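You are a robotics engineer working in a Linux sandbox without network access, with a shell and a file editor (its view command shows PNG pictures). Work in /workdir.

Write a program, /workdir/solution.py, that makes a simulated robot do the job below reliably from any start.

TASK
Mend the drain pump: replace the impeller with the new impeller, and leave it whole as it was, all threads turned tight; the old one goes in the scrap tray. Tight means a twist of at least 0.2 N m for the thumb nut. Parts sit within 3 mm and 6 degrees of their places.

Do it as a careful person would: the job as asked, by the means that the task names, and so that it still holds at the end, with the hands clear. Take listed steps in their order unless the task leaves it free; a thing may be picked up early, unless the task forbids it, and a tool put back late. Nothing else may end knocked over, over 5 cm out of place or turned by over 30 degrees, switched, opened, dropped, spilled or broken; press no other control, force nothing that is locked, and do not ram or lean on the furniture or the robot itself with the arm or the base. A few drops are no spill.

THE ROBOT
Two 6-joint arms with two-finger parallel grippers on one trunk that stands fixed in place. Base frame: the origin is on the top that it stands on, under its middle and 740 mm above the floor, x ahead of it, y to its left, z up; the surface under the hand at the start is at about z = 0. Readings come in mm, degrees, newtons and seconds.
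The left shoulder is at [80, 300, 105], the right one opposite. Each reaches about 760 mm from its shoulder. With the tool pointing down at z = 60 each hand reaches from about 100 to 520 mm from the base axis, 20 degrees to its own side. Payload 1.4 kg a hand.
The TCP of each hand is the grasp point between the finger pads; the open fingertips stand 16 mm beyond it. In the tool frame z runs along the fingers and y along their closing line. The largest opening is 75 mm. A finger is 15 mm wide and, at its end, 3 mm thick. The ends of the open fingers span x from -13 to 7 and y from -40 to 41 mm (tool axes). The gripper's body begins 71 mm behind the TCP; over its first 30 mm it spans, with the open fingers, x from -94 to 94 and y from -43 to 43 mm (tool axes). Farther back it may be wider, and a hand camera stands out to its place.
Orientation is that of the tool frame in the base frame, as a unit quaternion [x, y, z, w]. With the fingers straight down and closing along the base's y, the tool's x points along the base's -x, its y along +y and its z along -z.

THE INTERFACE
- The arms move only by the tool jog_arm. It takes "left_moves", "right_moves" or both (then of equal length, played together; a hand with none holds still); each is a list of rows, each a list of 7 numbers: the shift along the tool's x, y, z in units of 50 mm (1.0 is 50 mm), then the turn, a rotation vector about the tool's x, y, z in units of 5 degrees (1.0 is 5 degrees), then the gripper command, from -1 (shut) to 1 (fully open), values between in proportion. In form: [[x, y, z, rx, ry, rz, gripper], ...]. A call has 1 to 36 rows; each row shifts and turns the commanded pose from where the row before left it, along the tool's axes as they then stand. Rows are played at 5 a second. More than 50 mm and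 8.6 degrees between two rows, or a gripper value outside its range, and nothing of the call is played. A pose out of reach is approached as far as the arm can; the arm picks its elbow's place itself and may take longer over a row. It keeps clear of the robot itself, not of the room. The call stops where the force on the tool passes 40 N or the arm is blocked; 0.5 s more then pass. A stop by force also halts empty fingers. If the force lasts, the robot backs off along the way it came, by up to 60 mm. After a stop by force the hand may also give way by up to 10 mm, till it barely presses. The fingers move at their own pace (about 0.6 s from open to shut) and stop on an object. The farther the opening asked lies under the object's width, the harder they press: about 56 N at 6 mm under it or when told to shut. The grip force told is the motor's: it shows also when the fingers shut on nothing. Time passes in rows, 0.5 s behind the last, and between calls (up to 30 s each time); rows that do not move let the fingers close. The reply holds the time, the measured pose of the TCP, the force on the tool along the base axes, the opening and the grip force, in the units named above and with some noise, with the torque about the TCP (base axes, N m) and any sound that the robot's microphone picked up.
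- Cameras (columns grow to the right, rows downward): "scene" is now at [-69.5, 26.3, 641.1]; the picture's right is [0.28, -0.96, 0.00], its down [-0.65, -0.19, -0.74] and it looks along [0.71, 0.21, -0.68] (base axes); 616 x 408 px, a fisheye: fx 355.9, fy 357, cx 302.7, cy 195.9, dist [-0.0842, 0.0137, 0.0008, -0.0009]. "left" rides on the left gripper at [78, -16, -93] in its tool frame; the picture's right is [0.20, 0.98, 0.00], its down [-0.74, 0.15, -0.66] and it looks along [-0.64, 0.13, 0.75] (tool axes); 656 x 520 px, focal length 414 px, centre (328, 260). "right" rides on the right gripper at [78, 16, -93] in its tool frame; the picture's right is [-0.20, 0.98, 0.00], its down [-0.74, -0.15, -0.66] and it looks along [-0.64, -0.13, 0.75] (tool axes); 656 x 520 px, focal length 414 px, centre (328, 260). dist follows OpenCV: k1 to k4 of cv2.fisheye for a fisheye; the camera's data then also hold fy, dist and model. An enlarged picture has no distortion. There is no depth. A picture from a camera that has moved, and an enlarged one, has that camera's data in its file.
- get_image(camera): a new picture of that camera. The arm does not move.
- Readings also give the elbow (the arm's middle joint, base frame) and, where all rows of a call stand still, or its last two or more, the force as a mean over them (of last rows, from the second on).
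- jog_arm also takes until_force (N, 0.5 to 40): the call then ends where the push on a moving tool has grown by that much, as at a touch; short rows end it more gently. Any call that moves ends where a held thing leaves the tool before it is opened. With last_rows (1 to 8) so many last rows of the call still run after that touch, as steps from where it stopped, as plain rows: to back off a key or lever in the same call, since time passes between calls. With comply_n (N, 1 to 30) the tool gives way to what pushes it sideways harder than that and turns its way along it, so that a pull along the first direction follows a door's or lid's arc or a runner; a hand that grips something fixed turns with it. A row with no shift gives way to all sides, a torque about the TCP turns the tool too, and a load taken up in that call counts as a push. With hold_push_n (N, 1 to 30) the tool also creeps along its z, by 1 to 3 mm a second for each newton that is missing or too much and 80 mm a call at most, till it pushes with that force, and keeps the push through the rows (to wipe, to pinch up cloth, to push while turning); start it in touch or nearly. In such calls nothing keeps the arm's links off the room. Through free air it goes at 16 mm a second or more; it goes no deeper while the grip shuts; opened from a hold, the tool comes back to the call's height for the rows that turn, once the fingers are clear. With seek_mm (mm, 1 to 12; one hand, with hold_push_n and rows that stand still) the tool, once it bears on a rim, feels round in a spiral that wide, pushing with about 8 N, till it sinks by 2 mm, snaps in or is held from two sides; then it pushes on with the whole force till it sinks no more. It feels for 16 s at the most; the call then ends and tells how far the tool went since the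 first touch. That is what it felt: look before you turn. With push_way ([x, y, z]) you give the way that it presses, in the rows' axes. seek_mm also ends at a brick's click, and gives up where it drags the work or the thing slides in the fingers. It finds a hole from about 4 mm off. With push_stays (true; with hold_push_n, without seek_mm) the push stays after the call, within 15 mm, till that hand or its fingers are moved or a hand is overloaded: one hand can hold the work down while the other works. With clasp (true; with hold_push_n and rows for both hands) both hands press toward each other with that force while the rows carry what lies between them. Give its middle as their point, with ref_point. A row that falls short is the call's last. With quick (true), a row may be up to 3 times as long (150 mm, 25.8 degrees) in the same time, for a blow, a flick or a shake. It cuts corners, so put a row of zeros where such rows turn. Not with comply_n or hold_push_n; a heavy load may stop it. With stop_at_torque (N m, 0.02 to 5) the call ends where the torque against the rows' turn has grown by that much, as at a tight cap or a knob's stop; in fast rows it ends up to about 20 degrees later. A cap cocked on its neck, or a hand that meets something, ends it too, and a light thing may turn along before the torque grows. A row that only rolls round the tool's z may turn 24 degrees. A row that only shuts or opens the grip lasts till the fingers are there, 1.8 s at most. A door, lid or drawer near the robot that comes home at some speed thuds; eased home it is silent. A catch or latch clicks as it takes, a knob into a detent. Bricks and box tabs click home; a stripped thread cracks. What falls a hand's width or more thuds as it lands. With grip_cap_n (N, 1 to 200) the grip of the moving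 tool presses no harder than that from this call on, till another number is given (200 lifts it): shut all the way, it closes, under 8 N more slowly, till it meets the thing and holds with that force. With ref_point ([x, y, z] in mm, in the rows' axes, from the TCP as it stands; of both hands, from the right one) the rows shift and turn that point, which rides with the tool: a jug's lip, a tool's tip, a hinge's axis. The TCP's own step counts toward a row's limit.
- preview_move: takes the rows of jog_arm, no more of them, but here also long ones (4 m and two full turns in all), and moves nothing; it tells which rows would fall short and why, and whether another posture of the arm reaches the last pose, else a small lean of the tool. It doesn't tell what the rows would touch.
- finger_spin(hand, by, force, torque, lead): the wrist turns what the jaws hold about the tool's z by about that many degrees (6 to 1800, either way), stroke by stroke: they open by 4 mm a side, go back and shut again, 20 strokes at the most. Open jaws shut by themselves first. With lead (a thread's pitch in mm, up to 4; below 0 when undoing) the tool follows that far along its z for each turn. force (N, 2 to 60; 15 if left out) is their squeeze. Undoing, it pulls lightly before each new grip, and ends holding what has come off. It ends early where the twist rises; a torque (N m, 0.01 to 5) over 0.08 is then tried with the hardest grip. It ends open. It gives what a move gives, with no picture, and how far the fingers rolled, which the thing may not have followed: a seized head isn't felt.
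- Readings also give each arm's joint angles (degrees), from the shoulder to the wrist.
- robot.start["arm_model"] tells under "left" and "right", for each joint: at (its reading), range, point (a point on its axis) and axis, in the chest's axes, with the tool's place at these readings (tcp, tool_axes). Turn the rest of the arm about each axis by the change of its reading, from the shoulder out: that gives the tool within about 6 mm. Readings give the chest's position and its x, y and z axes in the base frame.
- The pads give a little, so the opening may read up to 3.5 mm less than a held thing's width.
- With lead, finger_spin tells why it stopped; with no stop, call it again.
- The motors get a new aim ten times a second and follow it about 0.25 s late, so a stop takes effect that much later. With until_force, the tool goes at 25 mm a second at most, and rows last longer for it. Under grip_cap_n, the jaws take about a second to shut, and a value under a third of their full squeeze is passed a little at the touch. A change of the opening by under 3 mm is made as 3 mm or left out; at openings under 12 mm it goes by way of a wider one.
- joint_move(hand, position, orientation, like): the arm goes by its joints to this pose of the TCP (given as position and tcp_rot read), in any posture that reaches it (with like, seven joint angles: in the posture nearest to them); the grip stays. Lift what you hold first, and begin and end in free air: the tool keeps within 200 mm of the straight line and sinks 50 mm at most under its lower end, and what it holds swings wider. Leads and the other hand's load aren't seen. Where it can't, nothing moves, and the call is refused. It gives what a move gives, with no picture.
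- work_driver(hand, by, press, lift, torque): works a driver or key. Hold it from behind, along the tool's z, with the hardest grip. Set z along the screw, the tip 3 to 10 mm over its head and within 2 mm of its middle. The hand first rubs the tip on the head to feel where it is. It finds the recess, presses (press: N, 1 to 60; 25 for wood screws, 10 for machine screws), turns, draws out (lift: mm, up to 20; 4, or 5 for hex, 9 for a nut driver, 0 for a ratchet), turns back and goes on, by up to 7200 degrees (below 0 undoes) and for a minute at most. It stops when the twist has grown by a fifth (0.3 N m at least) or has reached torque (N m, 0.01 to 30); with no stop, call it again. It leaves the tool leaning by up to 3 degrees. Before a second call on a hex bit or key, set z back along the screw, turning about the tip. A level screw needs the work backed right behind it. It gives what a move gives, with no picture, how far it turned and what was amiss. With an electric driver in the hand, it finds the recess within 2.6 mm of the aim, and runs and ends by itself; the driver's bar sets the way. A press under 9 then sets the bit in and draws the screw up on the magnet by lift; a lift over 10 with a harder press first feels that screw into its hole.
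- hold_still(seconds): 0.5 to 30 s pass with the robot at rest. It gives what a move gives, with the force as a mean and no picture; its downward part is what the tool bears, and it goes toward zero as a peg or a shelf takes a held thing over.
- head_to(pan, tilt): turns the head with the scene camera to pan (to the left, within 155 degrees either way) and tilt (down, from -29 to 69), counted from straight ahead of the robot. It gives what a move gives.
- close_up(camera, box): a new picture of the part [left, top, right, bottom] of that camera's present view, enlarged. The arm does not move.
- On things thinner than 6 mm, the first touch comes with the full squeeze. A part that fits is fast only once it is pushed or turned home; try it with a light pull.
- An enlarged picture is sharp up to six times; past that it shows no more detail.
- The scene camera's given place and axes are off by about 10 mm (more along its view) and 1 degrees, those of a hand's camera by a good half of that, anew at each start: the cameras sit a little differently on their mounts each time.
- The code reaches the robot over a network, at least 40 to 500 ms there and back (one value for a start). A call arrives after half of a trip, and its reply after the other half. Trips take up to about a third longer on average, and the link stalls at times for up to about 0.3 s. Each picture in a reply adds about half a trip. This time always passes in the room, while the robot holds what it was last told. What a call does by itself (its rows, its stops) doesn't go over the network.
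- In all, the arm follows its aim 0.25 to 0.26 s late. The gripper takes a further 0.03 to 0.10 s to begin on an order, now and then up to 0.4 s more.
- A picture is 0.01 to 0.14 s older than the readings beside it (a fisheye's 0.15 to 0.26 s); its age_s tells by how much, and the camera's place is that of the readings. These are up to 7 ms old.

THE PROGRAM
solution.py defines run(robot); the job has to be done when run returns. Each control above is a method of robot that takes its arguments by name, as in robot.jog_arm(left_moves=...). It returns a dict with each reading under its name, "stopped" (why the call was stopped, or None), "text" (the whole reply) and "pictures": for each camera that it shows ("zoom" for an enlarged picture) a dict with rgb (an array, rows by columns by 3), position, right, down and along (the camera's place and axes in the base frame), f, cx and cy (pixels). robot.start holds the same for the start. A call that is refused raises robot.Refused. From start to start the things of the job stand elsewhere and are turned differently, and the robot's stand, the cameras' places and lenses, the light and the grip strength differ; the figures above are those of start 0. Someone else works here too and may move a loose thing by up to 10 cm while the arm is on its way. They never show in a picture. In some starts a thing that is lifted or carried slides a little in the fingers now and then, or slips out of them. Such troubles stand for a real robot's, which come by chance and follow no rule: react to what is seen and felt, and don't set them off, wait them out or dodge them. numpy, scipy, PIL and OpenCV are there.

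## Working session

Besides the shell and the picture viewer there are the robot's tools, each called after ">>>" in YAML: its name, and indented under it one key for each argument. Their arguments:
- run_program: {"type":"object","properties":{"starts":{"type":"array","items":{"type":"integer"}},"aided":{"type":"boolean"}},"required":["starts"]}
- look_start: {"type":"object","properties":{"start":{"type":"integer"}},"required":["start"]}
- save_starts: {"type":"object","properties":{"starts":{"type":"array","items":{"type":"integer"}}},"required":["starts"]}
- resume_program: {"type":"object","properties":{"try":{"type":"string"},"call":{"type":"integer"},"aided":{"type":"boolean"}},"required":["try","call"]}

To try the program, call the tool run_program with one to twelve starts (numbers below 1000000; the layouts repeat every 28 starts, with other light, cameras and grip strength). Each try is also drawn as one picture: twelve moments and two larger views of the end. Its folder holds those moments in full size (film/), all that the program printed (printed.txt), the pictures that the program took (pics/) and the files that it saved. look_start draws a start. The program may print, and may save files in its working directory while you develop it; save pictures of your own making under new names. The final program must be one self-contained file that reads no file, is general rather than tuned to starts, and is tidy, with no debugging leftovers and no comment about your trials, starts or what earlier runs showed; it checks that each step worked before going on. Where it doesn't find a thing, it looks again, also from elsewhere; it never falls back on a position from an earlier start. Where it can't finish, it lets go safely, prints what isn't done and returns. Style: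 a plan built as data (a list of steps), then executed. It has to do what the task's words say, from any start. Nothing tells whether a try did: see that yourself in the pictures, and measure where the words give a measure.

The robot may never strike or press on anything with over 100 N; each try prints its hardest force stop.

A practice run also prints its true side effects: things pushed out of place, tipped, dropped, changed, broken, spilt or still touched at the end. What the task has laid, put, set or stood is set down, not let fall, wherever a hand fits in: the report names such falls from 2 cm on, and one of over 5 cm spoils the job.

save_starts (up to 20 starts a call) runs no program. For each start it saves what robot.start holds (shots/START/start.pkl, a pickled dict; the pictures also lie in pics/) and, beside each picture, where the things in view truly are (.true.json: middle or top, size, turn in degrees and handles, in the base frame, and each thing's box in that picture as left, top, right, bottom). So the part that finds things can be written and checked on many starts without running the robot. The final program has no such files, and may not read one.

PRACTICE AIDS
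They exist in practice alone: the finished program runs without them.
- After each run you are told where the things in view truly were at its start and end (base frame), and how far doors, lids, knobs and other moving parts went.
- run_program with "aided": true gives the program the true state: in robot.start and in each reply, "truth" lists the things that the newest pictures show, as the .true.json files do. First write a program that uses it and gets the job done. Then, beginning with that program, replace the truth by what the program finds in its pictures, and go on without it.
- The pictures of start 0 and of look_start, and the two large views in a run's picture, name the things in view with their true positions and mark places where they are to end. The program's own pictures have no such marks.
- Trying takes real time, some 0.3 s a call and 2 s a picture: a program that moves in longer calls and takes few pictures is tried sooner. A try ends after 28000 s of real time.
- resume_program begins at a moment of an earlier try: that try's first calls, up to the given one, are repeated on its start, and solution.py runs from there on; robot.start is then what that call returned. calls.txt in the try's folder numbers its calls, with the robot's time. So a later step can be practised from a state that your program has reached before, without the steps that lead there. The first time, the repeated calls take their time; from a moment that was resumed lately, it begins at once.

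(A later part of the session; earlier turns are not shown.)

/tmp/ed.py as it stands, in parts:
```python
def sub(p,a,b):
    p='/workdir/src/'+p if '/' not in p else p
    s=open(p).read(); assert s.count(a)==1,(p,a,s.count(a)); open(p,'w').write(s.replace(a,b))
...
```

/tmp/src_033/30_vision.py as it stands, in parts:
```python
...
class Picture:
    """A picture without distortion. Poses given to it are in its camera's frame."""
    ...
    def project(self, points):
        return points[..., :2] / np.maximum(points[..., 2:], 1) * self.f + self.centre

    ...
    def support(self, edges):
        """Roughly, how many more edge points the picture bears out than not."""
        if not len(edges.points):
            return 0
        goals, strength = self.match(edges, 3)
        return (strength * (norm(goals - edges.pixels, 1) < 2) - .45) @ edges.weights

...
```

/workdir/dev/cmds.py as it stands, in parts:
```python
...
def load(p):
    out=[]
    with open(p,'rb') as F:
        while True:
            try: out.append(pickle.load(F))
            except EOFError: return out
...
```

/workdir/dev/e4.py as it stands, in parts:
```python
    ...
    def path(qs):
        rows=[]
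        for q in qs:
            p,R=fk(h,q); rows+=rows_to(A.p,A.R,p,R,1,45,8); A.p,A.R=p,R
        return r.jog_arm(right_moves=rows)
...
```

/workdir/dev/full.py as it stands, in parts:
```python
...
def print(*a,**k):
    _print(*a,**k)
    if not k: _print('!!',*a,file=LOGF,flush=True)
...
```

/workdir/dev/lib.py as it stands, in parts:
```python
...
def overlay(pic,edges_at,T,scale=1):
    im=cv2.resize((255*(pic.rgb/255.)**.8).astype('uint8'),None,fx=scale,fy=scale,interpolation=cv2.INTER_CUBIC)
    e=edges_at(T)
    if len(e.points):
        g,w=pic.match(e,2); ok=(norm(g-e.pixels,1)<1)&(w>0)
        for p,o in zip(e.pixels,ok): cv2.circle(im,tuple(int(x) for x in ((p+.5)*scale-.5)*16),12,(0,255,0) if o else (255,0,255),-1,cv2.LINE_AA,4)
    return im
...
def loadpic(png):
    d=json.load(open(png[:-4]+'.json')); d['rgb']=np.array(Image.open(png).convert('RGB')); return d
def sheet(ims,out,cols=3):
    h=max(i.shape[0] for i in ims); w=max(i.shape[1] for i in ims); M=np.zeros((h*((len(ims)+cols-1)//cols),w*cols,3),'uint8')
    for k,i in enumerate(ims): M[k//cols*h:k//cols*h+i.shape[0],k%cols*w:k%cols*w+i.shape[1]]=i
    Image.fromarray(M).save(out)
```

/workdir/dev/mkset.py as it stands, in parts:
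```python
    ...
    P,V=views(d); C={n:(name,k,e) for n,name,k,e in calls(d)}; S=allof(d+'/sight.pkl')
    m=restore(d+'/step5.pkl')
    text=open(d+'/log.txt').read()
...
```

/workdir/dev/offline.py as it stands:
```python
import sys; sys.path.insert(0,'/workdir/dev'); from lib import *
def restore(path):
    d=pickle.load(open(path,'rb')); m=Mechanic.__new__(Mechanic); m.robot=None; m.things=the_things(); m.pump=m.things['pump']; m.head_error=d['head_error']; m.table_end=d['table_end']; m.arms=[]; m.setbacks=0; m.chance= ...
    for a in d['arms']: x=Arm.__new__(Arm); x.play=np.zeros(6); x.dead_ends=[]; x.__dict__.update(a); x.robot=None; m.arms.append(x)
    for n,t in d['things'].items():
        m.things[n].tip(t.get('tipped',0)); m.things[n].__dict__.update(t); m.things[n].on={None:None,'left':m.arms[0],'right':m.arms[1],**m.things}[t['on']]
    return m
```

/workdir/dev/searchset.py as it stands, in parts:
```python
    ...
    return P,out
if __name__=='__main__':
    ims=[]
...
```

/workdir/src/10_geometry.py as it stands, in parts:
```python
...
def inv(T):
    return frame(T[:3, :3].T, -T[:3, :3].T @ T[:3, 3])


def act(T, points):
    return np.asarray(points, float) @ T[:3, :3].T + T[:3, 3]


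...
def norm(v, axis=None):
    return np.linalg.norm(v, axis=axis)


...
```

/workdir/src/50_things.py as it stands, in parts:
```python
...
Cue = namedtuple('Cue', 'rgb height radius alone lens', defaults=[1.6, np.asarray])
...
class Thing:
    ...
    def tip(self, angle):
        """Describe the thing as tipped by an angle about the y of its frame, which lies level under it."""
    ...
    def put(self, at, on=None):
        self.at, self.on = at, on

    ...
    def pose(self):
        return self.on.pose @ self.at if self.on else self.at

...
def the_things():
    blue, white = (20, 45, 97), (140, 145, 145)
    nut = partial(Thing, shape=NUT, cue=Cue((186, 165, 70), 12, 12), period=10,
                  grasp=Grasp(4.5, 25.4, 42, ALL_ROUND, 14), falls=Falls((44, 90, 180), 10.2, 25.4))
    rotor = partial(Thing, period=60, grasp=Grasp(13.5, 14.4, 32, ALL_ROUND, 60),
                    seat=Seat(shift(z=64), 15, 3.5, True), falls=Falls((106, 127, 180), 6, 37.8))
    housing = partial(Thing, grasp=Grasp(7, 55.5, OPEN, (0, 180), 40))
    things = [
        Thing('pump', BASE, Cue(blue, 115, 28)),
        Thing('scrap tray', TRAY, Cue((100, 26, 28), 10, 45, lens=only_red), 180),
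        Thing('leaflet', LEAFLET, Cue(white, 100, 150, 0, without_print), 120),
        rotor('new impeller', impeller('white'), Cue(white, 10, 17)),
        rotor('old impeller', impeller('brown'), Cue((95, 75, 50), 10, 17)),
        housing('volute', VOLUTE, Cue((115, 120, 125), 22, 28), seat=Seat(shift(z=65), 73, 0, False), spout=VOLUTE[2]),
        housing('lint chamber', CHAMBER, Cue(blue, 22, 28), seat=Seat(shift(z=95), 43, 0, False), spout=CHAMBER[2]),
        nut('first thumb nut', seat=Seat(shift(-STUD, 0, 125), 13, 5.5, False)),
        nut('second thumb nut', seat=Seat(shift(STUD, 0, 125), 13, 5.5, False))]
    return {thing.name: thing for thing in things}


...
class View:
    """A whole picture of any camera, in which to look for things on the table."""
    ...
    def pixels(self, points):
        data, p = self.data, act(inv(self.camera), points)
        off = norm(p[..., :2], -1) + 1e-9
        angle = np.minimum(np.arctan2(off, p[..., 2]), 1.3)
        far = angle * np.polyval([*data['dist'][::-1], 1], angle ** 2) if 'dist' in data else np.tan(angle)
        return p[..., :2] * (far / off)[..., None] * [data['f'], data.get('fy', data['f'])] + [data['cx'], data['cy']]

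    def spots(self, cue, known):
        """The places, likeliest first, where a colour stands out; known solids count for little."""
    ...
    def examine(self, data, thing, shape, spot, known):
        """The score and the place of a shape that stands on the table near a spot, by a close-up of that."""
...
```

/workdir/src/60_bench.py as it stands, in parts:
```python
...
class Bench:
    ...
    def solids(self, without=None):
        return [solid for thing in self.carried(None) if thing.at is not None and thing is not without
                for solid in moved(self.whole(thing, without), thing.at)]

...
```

View /tmp/m.png

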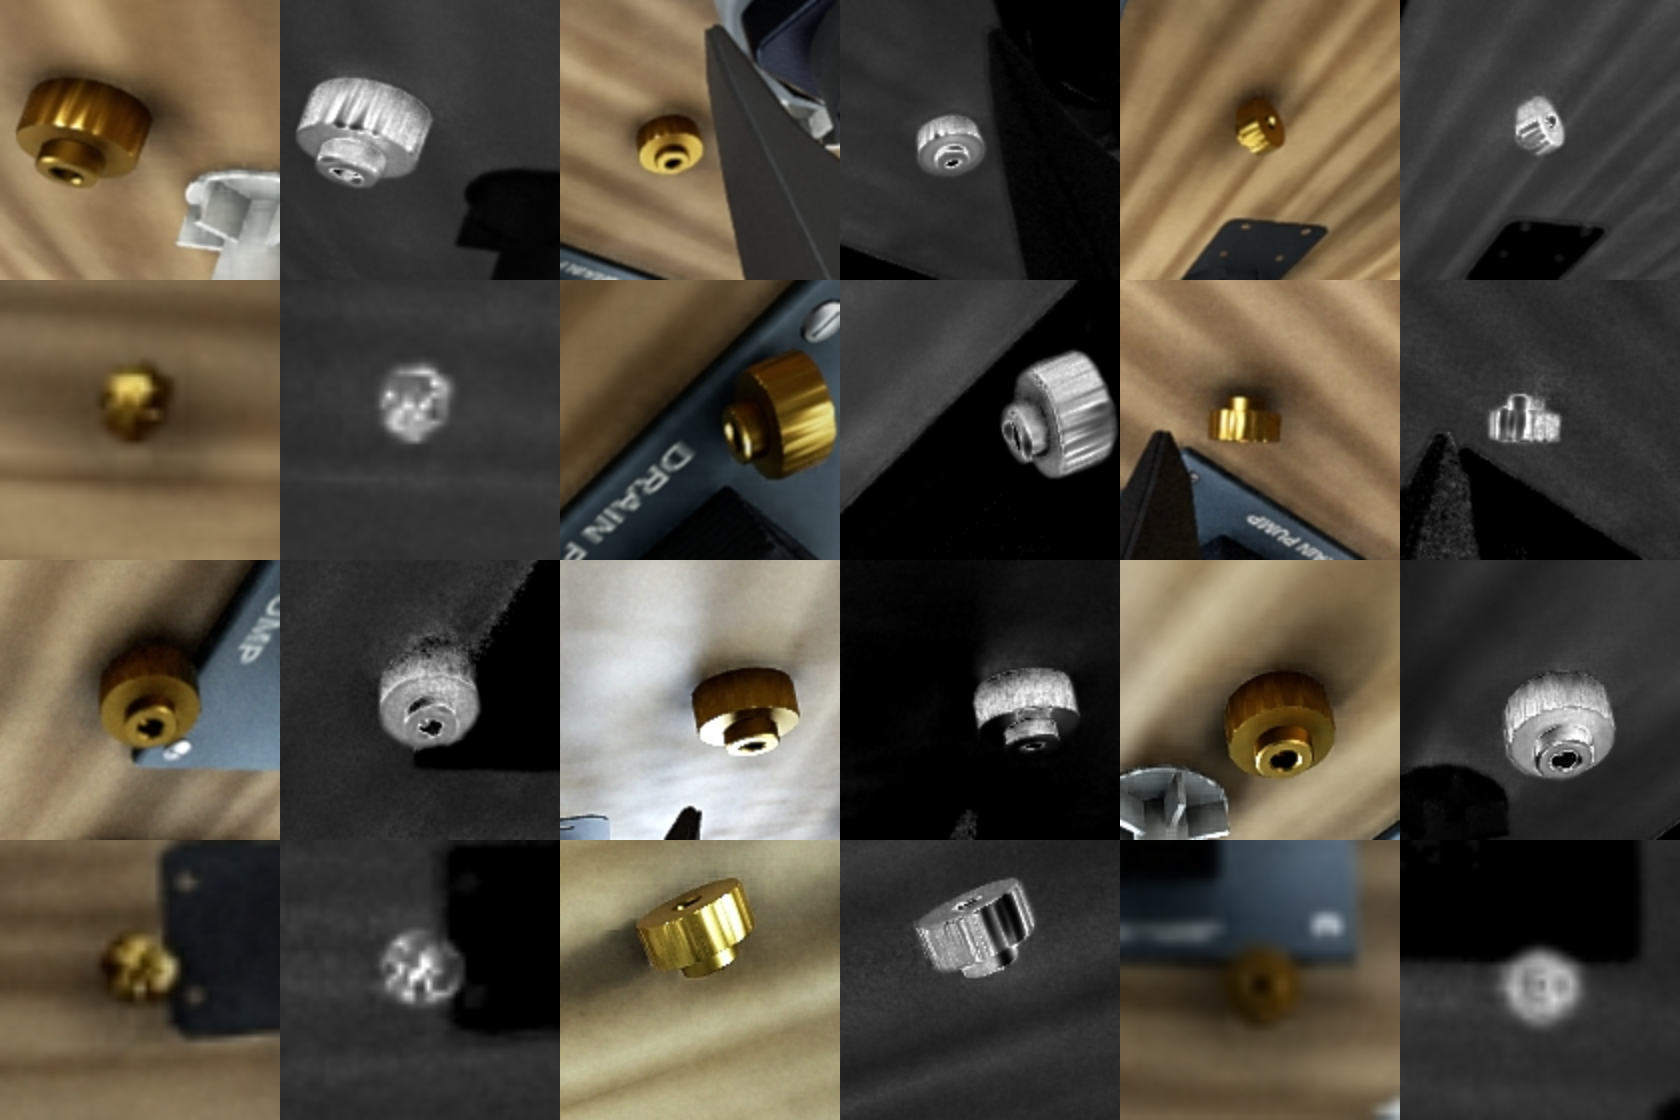

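```bash
cd /workdir && cp -r src /tmp/src_034 && PYTHONPATH=dev python - <<'EOF'
from ed import *
sub('src/50_things.py',"Cue((186, 165, 70), 12, 12)","Cue((100, 72, 16), 10, 12)")
EOF
cat > dev/t_forms.py <<'EOF'
# offline: rank of the true spot, and each form's score there
import sys; sys.path.insert(0,'/workdir/dev')
from lib import *
from offline import restore
from multiprocessing import Pool
S=pickle.load(open(sys.argv[1],'rb'))
def mkview(e):
    v=View.__new__(View); v.name=e['name']; v.data=loadpic(e['file']); v.camera=e['camera']; v.size=np.array(v.data['rgb'].shape[1::-1])
    def close_up(point,radius):
        half=min(radius/norm(point-v.camera[:3,3])*v.data['f'],v.size.min()/2); mid=v.pixels(point).clip(half,v.size-half); u=v.pixels(point)
        for f,b in e['zooms']:
            r=22/norm(point-v.camera[:3,3])*v.data['f']
            if b[0]+r<u[0]<b[2]-r and b[1]+r<u[1]<b[3]-r and .6<(b[2]-b[0])/2/half<1.6: return dict(loadpic(f),real=1)
        if v.name=='scene': return None
        l,t,r,b=[int(x) for x in (*(mid-half),*(mid+half))]; k=min(6,560/(r-l))
        return dict(v.data,rgb=cv2.resize(v.data['rgb'][t:b,l:r],None,fx=k,fy=k,interpolation=cv2.INTER_CUBIC),f=v.data['f']*k,cx=(v.data['cx']-l)*k,cy=(v.data['cy']-t)*k,real=0)
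    v.close_up=close_up; return v
def one(e):
    v=mkview(e); m=restore(e['run']+'/step5.pkl'); t=m.things[e['who']]; t.put(None)
    x=[x for x in e['truth'] if x['name']==e['who'].replace('first ','') and x['centre'][2]<60]
    if not x: return
    x=x[0]; c=np.array(x['centre']); u=v.pixels(c)
    if (u<0).any() or (u>v.size).any() or act(inv(v.camera),c)[2]<0: return
    known=m.solids(t); sp=v.spots(t.cue,known); d=norm(sp[:,:2]-c[:2],1) if len(sp) else np.array([])
    near=np.flatnonzero(d<32)
    head=f"{e['run'][-7:]} {e['n']} {e['name'][:1]} {e['who'][-3:]} tilt {x['tilt']} far {norm(c-v.camera[:3,3]):.0f}"
    if not len(near): return head+' no spot',None
    spot=sp[near[0]]; data=v.close_up(spot,t.radius+40+t.cue.radius)
    if data is None: return head+f' rank {near[0]} no zoom',None
    out=[]; ims=[]
    for a in (0,*t.falls.angles):
        t.tip(a); rec=[]; fit0=Picture.fit
        def f(s,*A,**K): r=fit0(s,*A,**K); rec.append((s,A[0],r)); return r
        Picture.fit=f; s,pl=v.examine(data,t,t.shape,spot,known); Picture.fit=fit0
        p,ea,r=rec[-1]; E=ea(r.pose)
        out.append(f'{a}: {s:.2f} {p.support(E)*3.5*norm(r.pose[:3,3])/p.f:5.1f} z{(v.camera@r.pose)[2,3]:3.0f}')
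        cu=p.project(r.pose[:3,3]).astype(int); R=int(1.8*t.radius*p.f/r.pose[2,3]); im=np.pad(overlay(p,ea,r.pose),((R,R),(R,R),(0,0)))[max(cu[1],0):cu[1]+2*R,max(cu[0],0):cu[0]+2*R]
        im=cv2.resize(im,(200,200)) if im.size else np.zeros((200,200,3),'uint8'); cv2.putText(im,f"{e['n']} {a} {s:.2f}",(2,14),0,.5,(255,0,0),2); ims.append(im)
    return head+f" rank {near[0]} real {data['real']} | "+' | '.join(out),ims
if __name__=='__main__':
    todo=[e for e in S if e['who'] and not (e['run'].endswith('start1') and e['n']>700) and not (e['run'].endswith('start8') and e['n']>270)]
    ims=[]
    with Pool(2) as P:
        for r in P.imap(one,todo):
            if r: print(r[0],flush=True); ims+=r[1] or []
    for k in range(0,len(ims),56): sheet(ims[k:k+56],f'/tmp/forms{k//56}.png',8)
EOF
OMP_NUM_THREADS=1 timeout 560 python dev/t_forms.py dev/searchset.pkl
```

```text
_start0 133 l nut tilt 86 far 331 no spot
_start0 149 s nut tilt 90 far 644 rank 0 real 1 | 0: 0.24 -14.9 z-10 | 44: 0.55  42.8 z-24 | 90: 0.66  72.1 z-18 | 180: 0.31  -3.0 z -3
_start1 133 r nut tilt 180 far 188 rank 0 real 0 | 0: 0.51  26.5 z -3 | 44: 0.37   6.3 z -5 | 90: 0.27 -19.6 z -4 | 180: 0.61  54.5 z  1
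_start1 139 r nut tilt 180 far 338 rank 0 real 1 | 0: 0.69  55.7 z -5 | 44: 0.40  22.5 z-10 | 90: 0.33   2.7 z-12 | 180: 0.61  79.6 z -5
_start1 148 l ler tilt 0 far 206 rank 0 real 1 | 0: 0.64  80.3 z  1 | 106: 0.31 -12.2 z  2 | 127: 0.31   6.3 z -8 | 180: 0.31  -6.1 z-18
_start1 171 l ler tilt 0 far 199 rank 3 real 0 | 0: 0.48  41.5 z  5 | 106: 0.35  11.2 z  7 | 127: 0.31 -11.9 z -7 | 180: 0.14  -2.1 z-14
_start1 178 r ler tilt 0 far 320 rank 0 real 1 | 0: 0.62  93.3 z -2 | 106: 0.35   8.0 z -3 | 127: 0.33   0.8 z-21 | 180: 0.35  -6.6 z-24
_start1 232 l nut tilt 90 far 200 rank 0 real 0 | 0: 0.23 -18.3 z  3 | 44: 0.29  -6.1 z -9 | 90: 0.47  21.7 z  2 | 180: 0.20 -25.1 z  1
_start1 237 l nut tilt 90 far 200 rank 0 real 0 | 0: 0.24  -8.9 z  0 | 44: 0.26 -15.4 z -4 | 90: 0.46  14.1 z -0 | 180: 0.24 -13.3 z  3
_start1 244 r nut tilt 90 far 395 rank 0 real 0 | 0: 0.17 -29.7 z  4 | 44: 0.26 -16.4 z-12 | 90: 0.37  15.0 z -9 | 180: 0.19 -37.9 z-11
_start1 251 s nut tilt 90 far 642 rank 0 real 1 | 0: 0.25 -14.9 z-14 | 44: 0.37  -0.9 z  9 | 90: 0.67  74.9 z  4 | 180: 0.33   4.2 z-11
_start1 284 l nut tilt 0 far 159 rank 0 real 0 | 0: 0.69  69.0 z  0 | 44: 0.28 -15.0 z -3 | 90: 0.27  -6.1 z  1 | 180: 0.46  24.3 z  7
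_start1 292 r nut tilt 0 far 401 rank 0 real 0 | 0: 0.36   6.1 z -5 | 44: 0.20 -21.7 z-14 | 90: 0.23 -22.3 z  6 | 180: 0.25 -22.9 z -1
_start1 299 s nut tilt 0 far 649 rank 0 real 1 | 0: 0.72  50.6 z -3 | 44: 0.50  19.4 z -3 | 90: 0.34  -4.3 z-14 | 180: 0.60  34.6 z  2
_start1 324 r ler tilt 127 far 184 rank 0 real 1 | 0: 0.18 -37.3 z -4 | 106: 0.20 -27.9 z -3 | 127: 0.77  96.1 z  2 | 180: 0.20 -40.1 z  5
_start1 354 r ler tilt 127 far 202 rank 0 real 1 | 0: 0.27 -18.0 z -8 | 106: 0.28 -12.6 z -1 | 127: 0.88 111.0 z  2 | 180: 0.25 -16.8 z  0
_start1 389 l ler tilt 127 far 187 rank 3 real 0 | 0: 0.24 -22.5 z -4 | 106: 0.75  55.5 z  1 | 127: 0.79  45.3 z  1 | 180: 0.17 -40.5 z -2
_start1 412 l nut tilt 0 far 190 rank 0 real 1 | 0: 0.79  73.4 z  2 | 44: 0.33   6.8 z -3 | 90: 0.44  21.0 z -3 | 180: 0.56  23.0 z 11
_start1 440 s ler tilt 127 far 635 rank 0 real 1 | 0: 0.25 -15.2 z-37 | 106: 0.36 -11.6 z 10 | 127: 0.76 102.1 z  6 | 180: 0.24 -21.0 z -0
_start1 473 r ler tilt 127 far 199 rank 0 real 1 | 0: 0.25 -27.1 z-10 | 106: 0.29 -18.4 z -2 | 127: 0.83  98.6 z -1 | 180: 0.24 -19.6 z -6
_start1 506 r ler tilt 127 far 175 rank 3 real 0 | 0: 0.18 -51.0 z 12 | 106: 0.92  62.2 z -1 | 127: 0.99  80.7 z -1 | 180: 0.15 -47.1 z  3
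_start1 513 l ler tilt 127 far 318 rank 1 real 1 | 0: 0.19 -35.9 z -9 | 106: 0.30 -16.0 z  6 | 127: 0.79  73.9 z  1 | 180: 0.23 -29.0 z-12
_start1 543 l ler tilt 127 far 204 rank 0 real 1 | 0: 0.22 -23.8 z-10 | 106: 0.34   0.3 z -1 | 127: 0.85 114.5 z  1 | 180: 0.23 -25.4 z -3
_start1 576 l ler tilt 127 far 202 rank 0 real 1 | 0: 0.29 -14.9 z-10 | 106: 0.25 -12.2 z -4 | 127: 0.87  97.3 z -4 | 180: 0.38  -9.6 z 40
_start1 611 l ler tilt 0 far 203 rank 0 real 1 | 0: 0.90 115.5 z -3 | 106: 0.30 -15.3 z-11 | 127: 0.28  -7.5 z  2 | 180: 0.95  93.1 z-24
_start1 616 l ler tilt 0 far 174 rank 4 real 0 | 0: 0.57  82.0 z -5 | 106: 0.33  -2.0 z 16 | 127: 0.25 -25.1 z  6 | 180: 0.18 -44.7 z -6
_start1 638 l ler tilt 0 far 206 rank 0 real 1 | 0: 0.71 100.9 z 13 | 106: 0.35  11.2 z -6 | 127: 0.63  35.2 z -6 | 180: 0.55  22.2 z -9
_start1 659 l nut tilt 90 far 228 rank 1 real 0 | 0: 0.26  -8.5 z -8 | 44: 0.34   4.3 z  7 | 90: 0.40  23.8 z  3 | 180: 0.14 -18.8 z -5
_start1 665 l nut tilt 90 far 332 no spot
_start1 672 r nut tilt 90 far 426 rank 14 real 0 | 0: 0.28 -10.3 z -2 | 44: 0.32  -4.2 z -5 | 90: 0.38   8.1 z -7 | 180: 0.31  -8.9 z  2
_start1 694 s nut tilt 90 far 669 rank 7 no zoom
_start1 700 s nut tilt 90 far 681 rank 0 no zoom
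_start3 137 l nut tilt 180 far 202 rank 0 real 1 | 0: 0.62  46.9 z -4 | 44: 0.36  10.5 z -7 | 90: 0.34   0.0 z -8 | 180: 0.64  72.4 z -1
_start3 172 r nut tilt 90 far 195 rank 0 real 1 | 0: 0.25 -14.9 z -1 | 44: 0.30  -5.7 z -5 | 90: 0.63  23.0 z -0 | 180: 0.27  -8.6 z-24
_start3 206 r nut tilt 90 far 194 rank 0 real 1 | 0: 0.35  -1.9 z  2 | 44: 0.32  -7.1 z -1 | 90: 0.62  35.0 z  1 | 180: 0.32  -5.6 z-20
_start3 240 r nut tilt 0 far 158 rank 0 real 0 | 0: 0.79  71.5 z  1 | 44: 0.26 -10.9 z -3 | 90: 0.30   1.0 z -3 | 180: 0.51  15.4 z  6
_start3 246 r nut tilt 0 far 368 rank 0 real 1 | 0: 0.77  76.4 z -5 | 44: 0.30  -0.3 z -5 | 90: 0.38   8.0 z -4 | 180: 0.49  23.2 z -0
_start3 265 r ler tilt 0 far 195 rank 1 real 1 | 0: 0.60  73.5 z  3 | 106: 0.39   1.7 z -1 | 127: 0.34  13.7 z-13 | 180: 0.33  -3.6 z-18
_start3 272 l ler tilt 0 far 316 no spot
_start3 279 r ler tilt 0 far 384 rank 0 real 1 | 0: 0.68  73.7 z -6 | 106: 0.39   3.4 z -1 | 127: 0.36   2.9 z-20 | 180: 0.18 -43.6 z-19
_start3 324 l ler tilt 0 far 172 no spot
_start3 358 r ler tilt 0 far 203 rank 2 real 1 | 0: 0.96 129.1 z -2 | 106: 0.33   7.4 z-18 | 127: 0.37   0.9 z -1 | 180: 0.95  93.9 z-24
_start3 367 r nut tilt 180 far 204 rank 0 real 1 | 0: 0.83  73.8 z  0 | 44: 0.42  23.0 z -4 | 90: 0.51  24.2 z -0 | 180: 0.71  78.8 z  5
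_start3 387 r nut tilt 90 far 219 rank 0 real 0 | 0: 0.37  11.0 z -3 | 44: 0.32   1.5 z -1 | 90: 0.59  71.7 z 10 | 180: 0.32  10.0 z -9
_start3 394 l nut tilt 90 far 316 rank 0 real 1 | 0: 0.31   6.4 z -6 | 44: 0.37   7.4 z -0 | 90: 0.73  58.7 z  2 | 180: 0.26 -18.3 z  0
_start3 433 r nut tilt 0 far 157 rank 0 real 0 | 0: 0.81  74.1 z -3 | 44: 0.27 -14.0 z -4 | 90: 0.32   2.5 z -0 | 180: 0.50  24.6 z  5
_start3 452 r ler tilt 0 far 200 rank 0 real 0 | 0: 0.61  61.2 z -2 | 106: 0.27  -8.9 z -5 | 127: 0.38   6.3 z -3 | 180: 0.22 -27.2 z -2
_start3 458 r ler tilt 0 far 338 rank 0 real 1 | 0: 0.66  78.5 z -4 | 106: 0.32   3.0 z  2 | 127: 0.41  20.6 z-12 | 180: 0.20 -35.8 z -4
_start3 480 l nut tilt 180 far 204 rank 0 real 1 | 0: 0.67  57.9 z -2 | 44: 0.40  11.3 z -6 | 90: 0.41   9.1 z -9 | 180: 0.56  63.4 z  0
_start4 135 r nut tilt 39 far 299 rank 0 real 1 | 0: 0.27  -7.7 z -7 | 44: 0.58  34.8 z -2 | 90: 0.36  -0.4 z  9 | 180: 0.27 -12.8 z  1
_start8 140 l nut tilt 0 far 193 rank 0 real 1 | 0: 0.79  79.8 z  0 | 44: 0.41  14.6 z -2 | 90: 0.32   5.4 z -3 | 180: 0.54  30.9 z  7
_start8 162 r ler tilt 0 far 194 rank 0 real 0 | 0: 0.70  87.4 z -0 | 106: 0.31 -12.9 z -2 | 127: 0.41   9.1 z-14 | 180: 0.27 -22.1 z -1
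_start8 186 l nut tilt 0 far 172 rank 0 real 1 | 0: 0.83  72.0 z  2 | 44: 0.39   6.5 z -6 | 90: 0.52  18.9 z  3 | 180: 0.55  23.6 z  9
_start8 207 r ler tilt 0 far 205 rank 0 real 1 | 0: 0.72  91.2 z  3 | 106: 0.36  -4.6 z  0 | 127: 0.48  17.3 z -8 | 180: 0.51  23.6 z-20
_start8 229 l nut tilt 165 far 224 rank 0 real 1 | 0: 0.37  15.0 z  5 | 44: 0.51  29.7 z -5 | 90: 0.48  26.3 z -6 | 180: 0.39  10.6 z  2
_start8 235 l nut tilt 165 far 375 rank 0 real 0 | 0: 0.27  -9.7 z  3 | 44: 0.29  -8.7 z  2 | 90: 0.28 -12.5 z-18 | 180: 0.22 -23.9 z  3
_start8 242 r nut tilt 165 far 342 rank 0 real 0 | 0: 0.28  -4.2 z -9 | 44: 0.27  -8.1 z 17 | 90: 0.36   8.5 z-13 | 180: 0.30  -3.7 z  3
_start8 263 s nut tilt 165 far 658 rank 0 no zoom
_start8 269 s nut tilt 165 far 677 rank 0 no zoom
start11 147 l nut tilt 180 far 212 rank 0 real 0 | 0: 0.52  32.1 z -0 | 44: 0.36  10.2 z -3 | 90: 0.48  24.2 z  8 | 180: 0.63  65.2 z  4
```

```bash
cd /workdir && cat > dev/t_junk.py <<'EOF'
# offline: each form's score on the real close-ups that do not show the thing
import sys; sys.path.insert(0,'/workdir/dev')
from t_forms import *
def junk(e):
    v=mkview(e); m=restore(e['run']+'/step5.pkl'); t=m.things[e['who']]; t.put(None)
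    x=[x for x in e['truth'] if x['name']==e['who'].replace('first ','') and x['centre'][2]<60]
    c=np.array(x[0]['centre']) if x else np.array([9999,0,0]); known=m.solids(t); lines=[]
    for spot in v.spots(t.cue,known)[:4]:
        if norm(spot-c)<70: continue
        data=v.close_up(spot,t.radius+40+t.cue.radius)
        if data is None: continue
        out=[]
        for a in (0,*t.falls.angles):
            t.tip(a); rec=[]; fit0=Picture.fit
            def f(s,*A,**K): r=fit0(s,*A,**K); rec.append((s,A[0],r)); return r
            Picture.fit=f; s,pl=v.examine(data,t,t.shape,spot,known); Picture.fit=fit0
            p,ea,r=rec[-1]; E=ea(r.pose)
            out.append((p.support(E)*3.5*norm(r.pose[:3,3])/p.f,s,a,r.count))
        b=max(out); lines.append(f"{e['run'][-7:]} {e['n']} {e['name'][:1]} {e['who'][-3:]} {spot[:2]} elev {np.degrees(np.arcsin((v.camera[2,3]-spot[2])/norm(spot-v.camera[:3,3]))):.0f} real {data['real']} len {b[0]:.0f} score {b[1]:.2f} form {b[2]} n {b[3]}")
    return lines
if __name__=='__main__':
    todo=[e for e in S if e['who'] and not (e['run'].endswith('start1') and e['n']>760) and not (e['run'].endswith('start8') and e['n']>280)][::2]
    with Pool(2) as P:
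        for r in P.imap(junk,todo):
            for l in r: print(l,flush=True)
EOF
OMP_NUM_THREADS=1 timeout 570 python dev/t_junk.py dev/searchset.pkl > /tmp/junk.txt; wc -l /tmp/junk.txt; awk '{for(i=1;i<=NF;i++) if($i=="len") print $(i+1), $0}' /tmp/junk.txt | sort -rn | head -30 | cut -d' ' -f2-
```

```text
96 /tmp/junk.txt
_start1 200 l nut [139  21] elev 61 real 1 len 74 score 0.81 form 180 n 251
_start3 301 r nut [223 -93] elev 49 real 1 len 57 score 0.52 form 180 n 271
_start1 616 l ler [-81.4 117.4] elev 17 real 1 len 50 score 0.54 form 0 n 214
_start1 389 l ler [ -84.8 -164.8] elev 14 real 1 len 50 score 0.58 form 0 n 207
_start1 616 l ler [-217.4   22.2] elev 11 real 1 len 49 score 0.45 form 106 n 239
start11 167 r nut [ 541 -582] elev 25 real 1 len 35 score 0.61 form 90 n 70
_start1 139 r nut [ -5 -72] elev 61 real 0 len 26 score 0.49 form 44 n 179
start11 167 r nut [ 430 -558] elev 41 real 1 len 22 score 0.61 form 90 n 56
start11 167 r nut [ 460 -567] elev 35 real 1 len 19 score 0.50 form 44 n 130
start11 147 l nut [  -2 -591] elev 6 real 1 len 19 score 0.62 form 90 n 130
start11 147 l nut [ 217 -588] elev 6 real 1 len 17 score 0.63 form 90 n 124
_start1 724 s nut [ 100 -564] elev 45 real 1 len 17 score 0.53 form 44 n 72
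_start1 200 l nut [ 391 -594] elev 14 real 1 len 17 score 0.56 form 90 n 83
_start8 242 r nut [-68 588] elev 11 real 0 len 16 score 0.39 form 90 n 95
_start3 433 r nut [-278  243] elev 8 real 0 len 16 score 0.33 form 90 n 137
_start4 130 r nut [-167  513] elev 8 real 0 len 15 score 0.49 form 90 n 58
_start3 272 l ler [194. -22.] elev 34 real 1 len 14 score 0.27 form 127 n 80
_start3 206 r nut [130 -75] elev 46 real 0 len 14 score 0.39 form 90 n 158
_start1 419 r ler [ -81.4 -494.6] elev 19 real 1 len 14 score 0.43 form 0 n 160
_start3 137 l nut [ 232 -579] elev 10 real 1 len 13 score 0.54 form 90 n 89
_start4 130 r nut [-134  453] elev 9 real 0 len 11 score 0.41 form 90 n 97
_start1 432 l ler [-132.4 -283.8] elev 37 real 1 len 10 score 0.36 form 127 n 220
_start1 419 r ler [-343.2 -443.6] elev 17 real 0 len 9 score 0.35 form 127 n 103
_start1 389 l ler [ -57.6 -504.8] elev 8 real 1 len 9 score 0.40 form 106 n 103
_start1 687 l nut [127 390] elev 53 real 0 len 8 score 0.44 form 44 n 26
_start0 133 l nut [  22 -294] elev 10 real 1 len 8 score 0.37 form 0 n 182
_start1 432 l ler [-339.8 -328. ] elev 25 real 1 len 6 score 0.43 form 106 n 87
_start1 659 l nut [ 379 -540] elev 14 real 1 len 5 score 0.44 form 90 n 119
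_start1 576 l ler [272.2 144.6] elev 50 real 0 len 5 score 0.32 form 106 n 60
_start1 237 l nut [388 153] elev 35 real 0 len 5 score 0.33 form 90 n 100
```

```bash
cd /workdir && diff -r src /tmp/src_034; grep -nE "^====|^!!|choose_righting|choose_spin|set_down|let_go|measure|lift_off|stopped|heard" runs/034_start1/log.txt | awk -F: '$1>900' | sed -n '/stand up new impeller at call 325/,/stand up new impeller at call 6/p' | grep -v "> choose" | cut -c1-210 | uniq | head -90
```

```text
diff -r src/50_things.py /tmp/src_034/50_things.py
97c97
<     nut = partial(Thing, shape=NUT, cue=Cue((100, 72, 16), 10, 12), period=10,
---
>     nut = partial(Thing, shape=NUT, cue=Cue((186, 165, 70), 12, 12), period=10,
1076:==== STEP 99 stand up new impeller at call 325 t985.6 wall 1606
1079:  < choose_righting [(array([147., -52.,   0.]), 149), 'right', (array([ 5., -0., 27.]), 0), np.float64(37.0)]
1096:  > lift_off right new impeller 
1099:   fit 337.1 measure score 0.70 n 135 moved [-0.03  0.34 -0.04 -0.32  0.37 -0.13] sd [0.64 0.35 0.84 0.6  0.74 0.69] 0.2s
1100:   fit 337.2 measure score 0.83 n 141 moved [ 0.11  0.3   1.11 -0.41  2.39 -0.75] sd [0.65 0.41 0.99 0.72 0.77 0.81] 3.4s
1102:  < choose_spin [np.float64(15.246185279753547), (array([130., -70.,   0.]), 30)]
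1104:  < choose_spin [np.float64(8.765587923797773), (array([110., -90.,   0.]), 150)]
1106:  < choose_spin [np.float64(1.642976223482199), (array([150., -70.,   0.]), 180)]
1108:  < choose_spin [np.float64(3.3611781361732174), (array([150., -50.,   0.]), 120)]
1110:  < choose_spin [np.float64(-1.408548771677423), (array([130.,  10.,   0.]), 150)]
1112:  < choose_spin [np.float64(10.583322161333555), (array([ 150., -110.,    0.]), 0)]
1114:  < choose_spin [np.float64(-0.9105481564905888), (array([170., -70.,   0.]), 120)]
1116:  < choose_spin [np.float64(-1.3681455292781877), (array([170., -50.,   0.]), 120)]
1118:  < choose_spin [np.float64(5.631128097351237), (array([170., -90.,   0.]), 0)]
1120:  < choose_spin [np.float64(61.42563568116367), (array([ 270., -270.,    0.]), 90)]
1125:  > set_down new impeller 
1127:   fit 341.1 measure score 0.81 n 137 moved [ 0.39 -0.13  0.24 -0.09 -0.45  0.01] sd [0.3  0.39 0.97 0.72 0.64 0.45] 0.1s
1137:  > let_go new impeller 
1154:  < choose_righting [(array([142., -63.,   0.]), 27), 'left', (array([-1.,  0., 28.]), 180), np.float64(55.5)]
1173:  > lift_off left new impeller 
1176:   fit 371.1 measure score 0.83 n 61 moved [ 0.7  -1.18 -0.69 -0.15 -0.05  0.12] sd [0.37 0.37 1.05 0.81 0.92 0.91] 0.1s
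1178:  < choose_spin [np.float64(20.9987561810268), (array([130., -50.,   0.]), -120)]
1183:  > set_down new impeller 
1185:   fit 375.1 measure score 0.90 n 60 moved [-0.7  -0.1   0.4  -0.22 -0.09 -0.03] sd [1.02 0.45 0.34 0.74 0.94 0.9 ] 0.1s
1196:  > let_go new impeller 
1242:!!    stood up True truth [([109.0, -64.0, 13.0], 127)]
1243:==== STEP 99 drop first thumb nut at call 393 t1133.1 wall 1869
1263:  > lift_off left first thumb nut 
1266:   fit 406.1 measure score 0.26 n 84 moved [ 0.33 -0.68  0.62  0.06  0.05 -0.  ] sd [1.1  0.87 1.42 0.98 0.98 1.  ] 0.1s
1267:   fit 406.2 measure score 0.86 n 94 moved [-0.17 -0.36 -8.39 -0.34 -0.14  0.01] sd [0.99 0.73 1.03 1.36 1.45 3.  ] 0.7s
1269:  < choose_spin [np.float64(40.47914038219215), (array([130.,  30.,   0.]), -30)]
1280:==== STEP 99 find first thumb nut at call 411 t1213.8 wall 1918
1296:!! first thumb nut seen tipped 0 [148.  22.] truth [([131.0, 22.0, 8.0], 0)]
1297:==== STEP 99 stand up first thumb nut at call 413 t1213.8 wall 1927
1302:!!    stood up True truth [([131.0, 22.0, 8.0], 0)]
1303:==== STEP 99 drop new impeller at call 413 t1213.8 wall 1927
1315:!! drop new impeller: the new impeller is not where it was
1336:!! drop new impeller: the left arm cannot go on this way
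1437:  < choose_righting [(array([118., -58.,   0.]), -119), 'right', (array([ 8., -0., 28.]), 0), np.float64(55.5)]
1457:  > lift_off right new impeller 
1460:   fit 455.1 measure score 0.68 n 183 moved [ 0.04  0.11 -0.1  -0.03 -0.2   0.09] sd [0.59 0.28 0.45 0.56 0.76 0.81] 0.1s
1461:   fit 455.2 measure score 0.69 n 174 moved [-0.14  0.82 -0.3   0.63 -0.54 -2.55] sd [0.7  0.26 0.56 0.61 1.11 1.03] 3.3s
1463:  < choose_spin [np.float64(10.131893730726912), (array([130., -70.,   0.]), 120)]
1465:  < choose_spin [np.float64(16.7620774111421), (array([110., -90.,   0.]), 150)]
1467:  < choose_spin [np.float64(8.039253638942139), (array([150., -70.,   0.]), 120)]
1469:  < choose_spin [np.float64(8.525455972542154), (array([150., -90.,   0.]), 180)]
1471:  < choose_spin [np.float64(6.22588537720317), (array([110., -30.,   0.]), 150)]
1473:  < choose_spin [np.float64(5.077966248574942), (array([170., -50.,   0.]), 150)]
1475:  < choose_spin [np.float64(5.479847351508809), (array([170., -90.,   0.]), 0)]
1477:  < choose_spin [np.float64(12.797415481316921), (array([150., -30.,   0.]), 150)]
1479:  < choose_spin [np.float64(14.108713787703131), (array([ 250., -270.,    0.]), -60)]
1481:  < choose_spin [np.float64(61.34751795024056), (array([ 310., -270.,    0.]), 90)]
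1485:  > set_down new impeller 
1487:   fit 458.1 measure score 0.75 n 181 moved [ 0.04 -0.01 -0.46 -0.31  0.05 -0.06] sd [0.32 0.37 0.75 0.66 0.71 0.63] 0.1s
1499:  > let_go new impeller 
1516:  < choose_righting [(array([ 94., -82.,   0.]), 149), 'right', (array([-5.,  0., 27.]), 180), np.float64(37.0)]
1533:  > lift_off right new impeller 
1536:   fit 488.1 measure score 0.97 n 58 moved [ 0.74  0.19 -0.99 -0.05 -0.11 -0.04] sd [0.43 0.38 0.53 0.98 0.97 0.99] 0.2s
1538:  < choose_spin [np.float64(32.00102789221771), (array([110., -90.,   0.]), 120)]
1542:  > set_down new impeller 
1544:   fit 491.1 measure score 0.88 n 59 moved [ 1.21 -0.12 -0.28  0.01 -0.07 -0.05] sd [0.62 0.39 0.21 0.99 0.98 0.99] 0.1s
1556:  > let_go new impeller 
1614:  < choose_righting [(array([112., -71.,   0.]), 120), 'left', (array([ 5., -0., 27.]), 0), np.float64(37.0)]
1629:  > lift_off left new impeller 
1632:   fit 525.1 measure score 0.76 n 120 moved [-0.03 -0.34 -0.08  0.07  0.13  0.07] sd [0.72 0.33 0.87 0.61 0.71 0.77] 0.1s
1634:  < choose_spin [np.float64(1.5356991064861631), (array([110., -70.,   0.]), 180)]
1636:  < choose_spin [np.float64(4.280699637931399), (array([110., -50.,   0.]), 180)]
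1638:  < choose_spin [np.float64(-19.327815492775244), (array([150., -70.,   0.]), -30)]
1640:  < choose_spin [np.float64(12.68215780638656), (array([130., 110.,   0.]), -120)]
1642:  < choose_spin [np.float64(-13.670210765075467), (array([110., -30.,   0.]), 180)]
1644:  < choose_spin [np.float64(-7.070613284221679), (array([170., -50.,   0.]), -120)]
1646:  < choose_spin [np.float64(-3.2639976782319096), (array([170., -70.,   0.]), 0)]
1648:  < choose_spin [np.float64(-0.009321308090932234), (array([170., -30.,   0.]), 30)]
1650:  < choose_spin [np.float64(-10.107987159491529), (array([110., -10.,   0.]), 30)]
1652:  < choose_spin [np.float64(50.49886085052308), (array([230., 210.,   0.]), -90)]
1656:  > set_down new impeller 
1658:   fit 528.1 measure score 0.86 n 124 moved [ 0.07 -0.06  0.57 -0.07 -0.15 -0.01] sd [0.31 0.42 0.98 0.69 0.65 0.6 ] 0.1s
1670:  > let_go new impeller 
1687:  < choose_righting [(array([ 95., -50.,   0.]), -180), 'left', (array([ 8., -0., 28.]), 0), np.float64(55.5)]
1705:  > lift_off left new impeller 
1708:   fit 557.1 measure score 0.67 n 174 moved [ 0.02  0.52 -0.31  0.13  0.21 -0.08] sd [0.72 0.25 0.45 0.57 0.68 0.75] 0.1s
1709:   fit 557.2 measure score 0.67 n 177 moved [ 0.18  0.57 -0.14  0.08  0.5  -0.02] sd [0.77 0.27 0.54 0.71 0.89 1.02] 3.4s
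1711:  < choose_spin [np.float64(-1.7866583683832573), (array([130., -70.,   0.]), -30)]
1713:  < choose_spin [np.float64(-4.158805004414205), (array([130., -50.,   0.]), 180)]
1715:  < choose_spin [np.float64(-18.422031299547996), (array([150., -70.,   0.]), -30)]
1717:  < choose_spin [np.float64(5.577302992097108), (array([110., 110.,   0.]), -150)]
1719:  < choose_spin [np.float64(6.047324758747749), (array([ 110., -110.,    0.]), -150)]
1721:  < choose_spin [np.float64(-9.433965431107822), (array([150., -90.,   0.]), 0)]
1723:  < choose_spin [np.float64(16.473199692470203), (array([150., 110.,   0.]), -120)]
1725:  < choose_spin [np.float64(-4.501353326888818), (array([170., -30.,   0.]), 30)]
```

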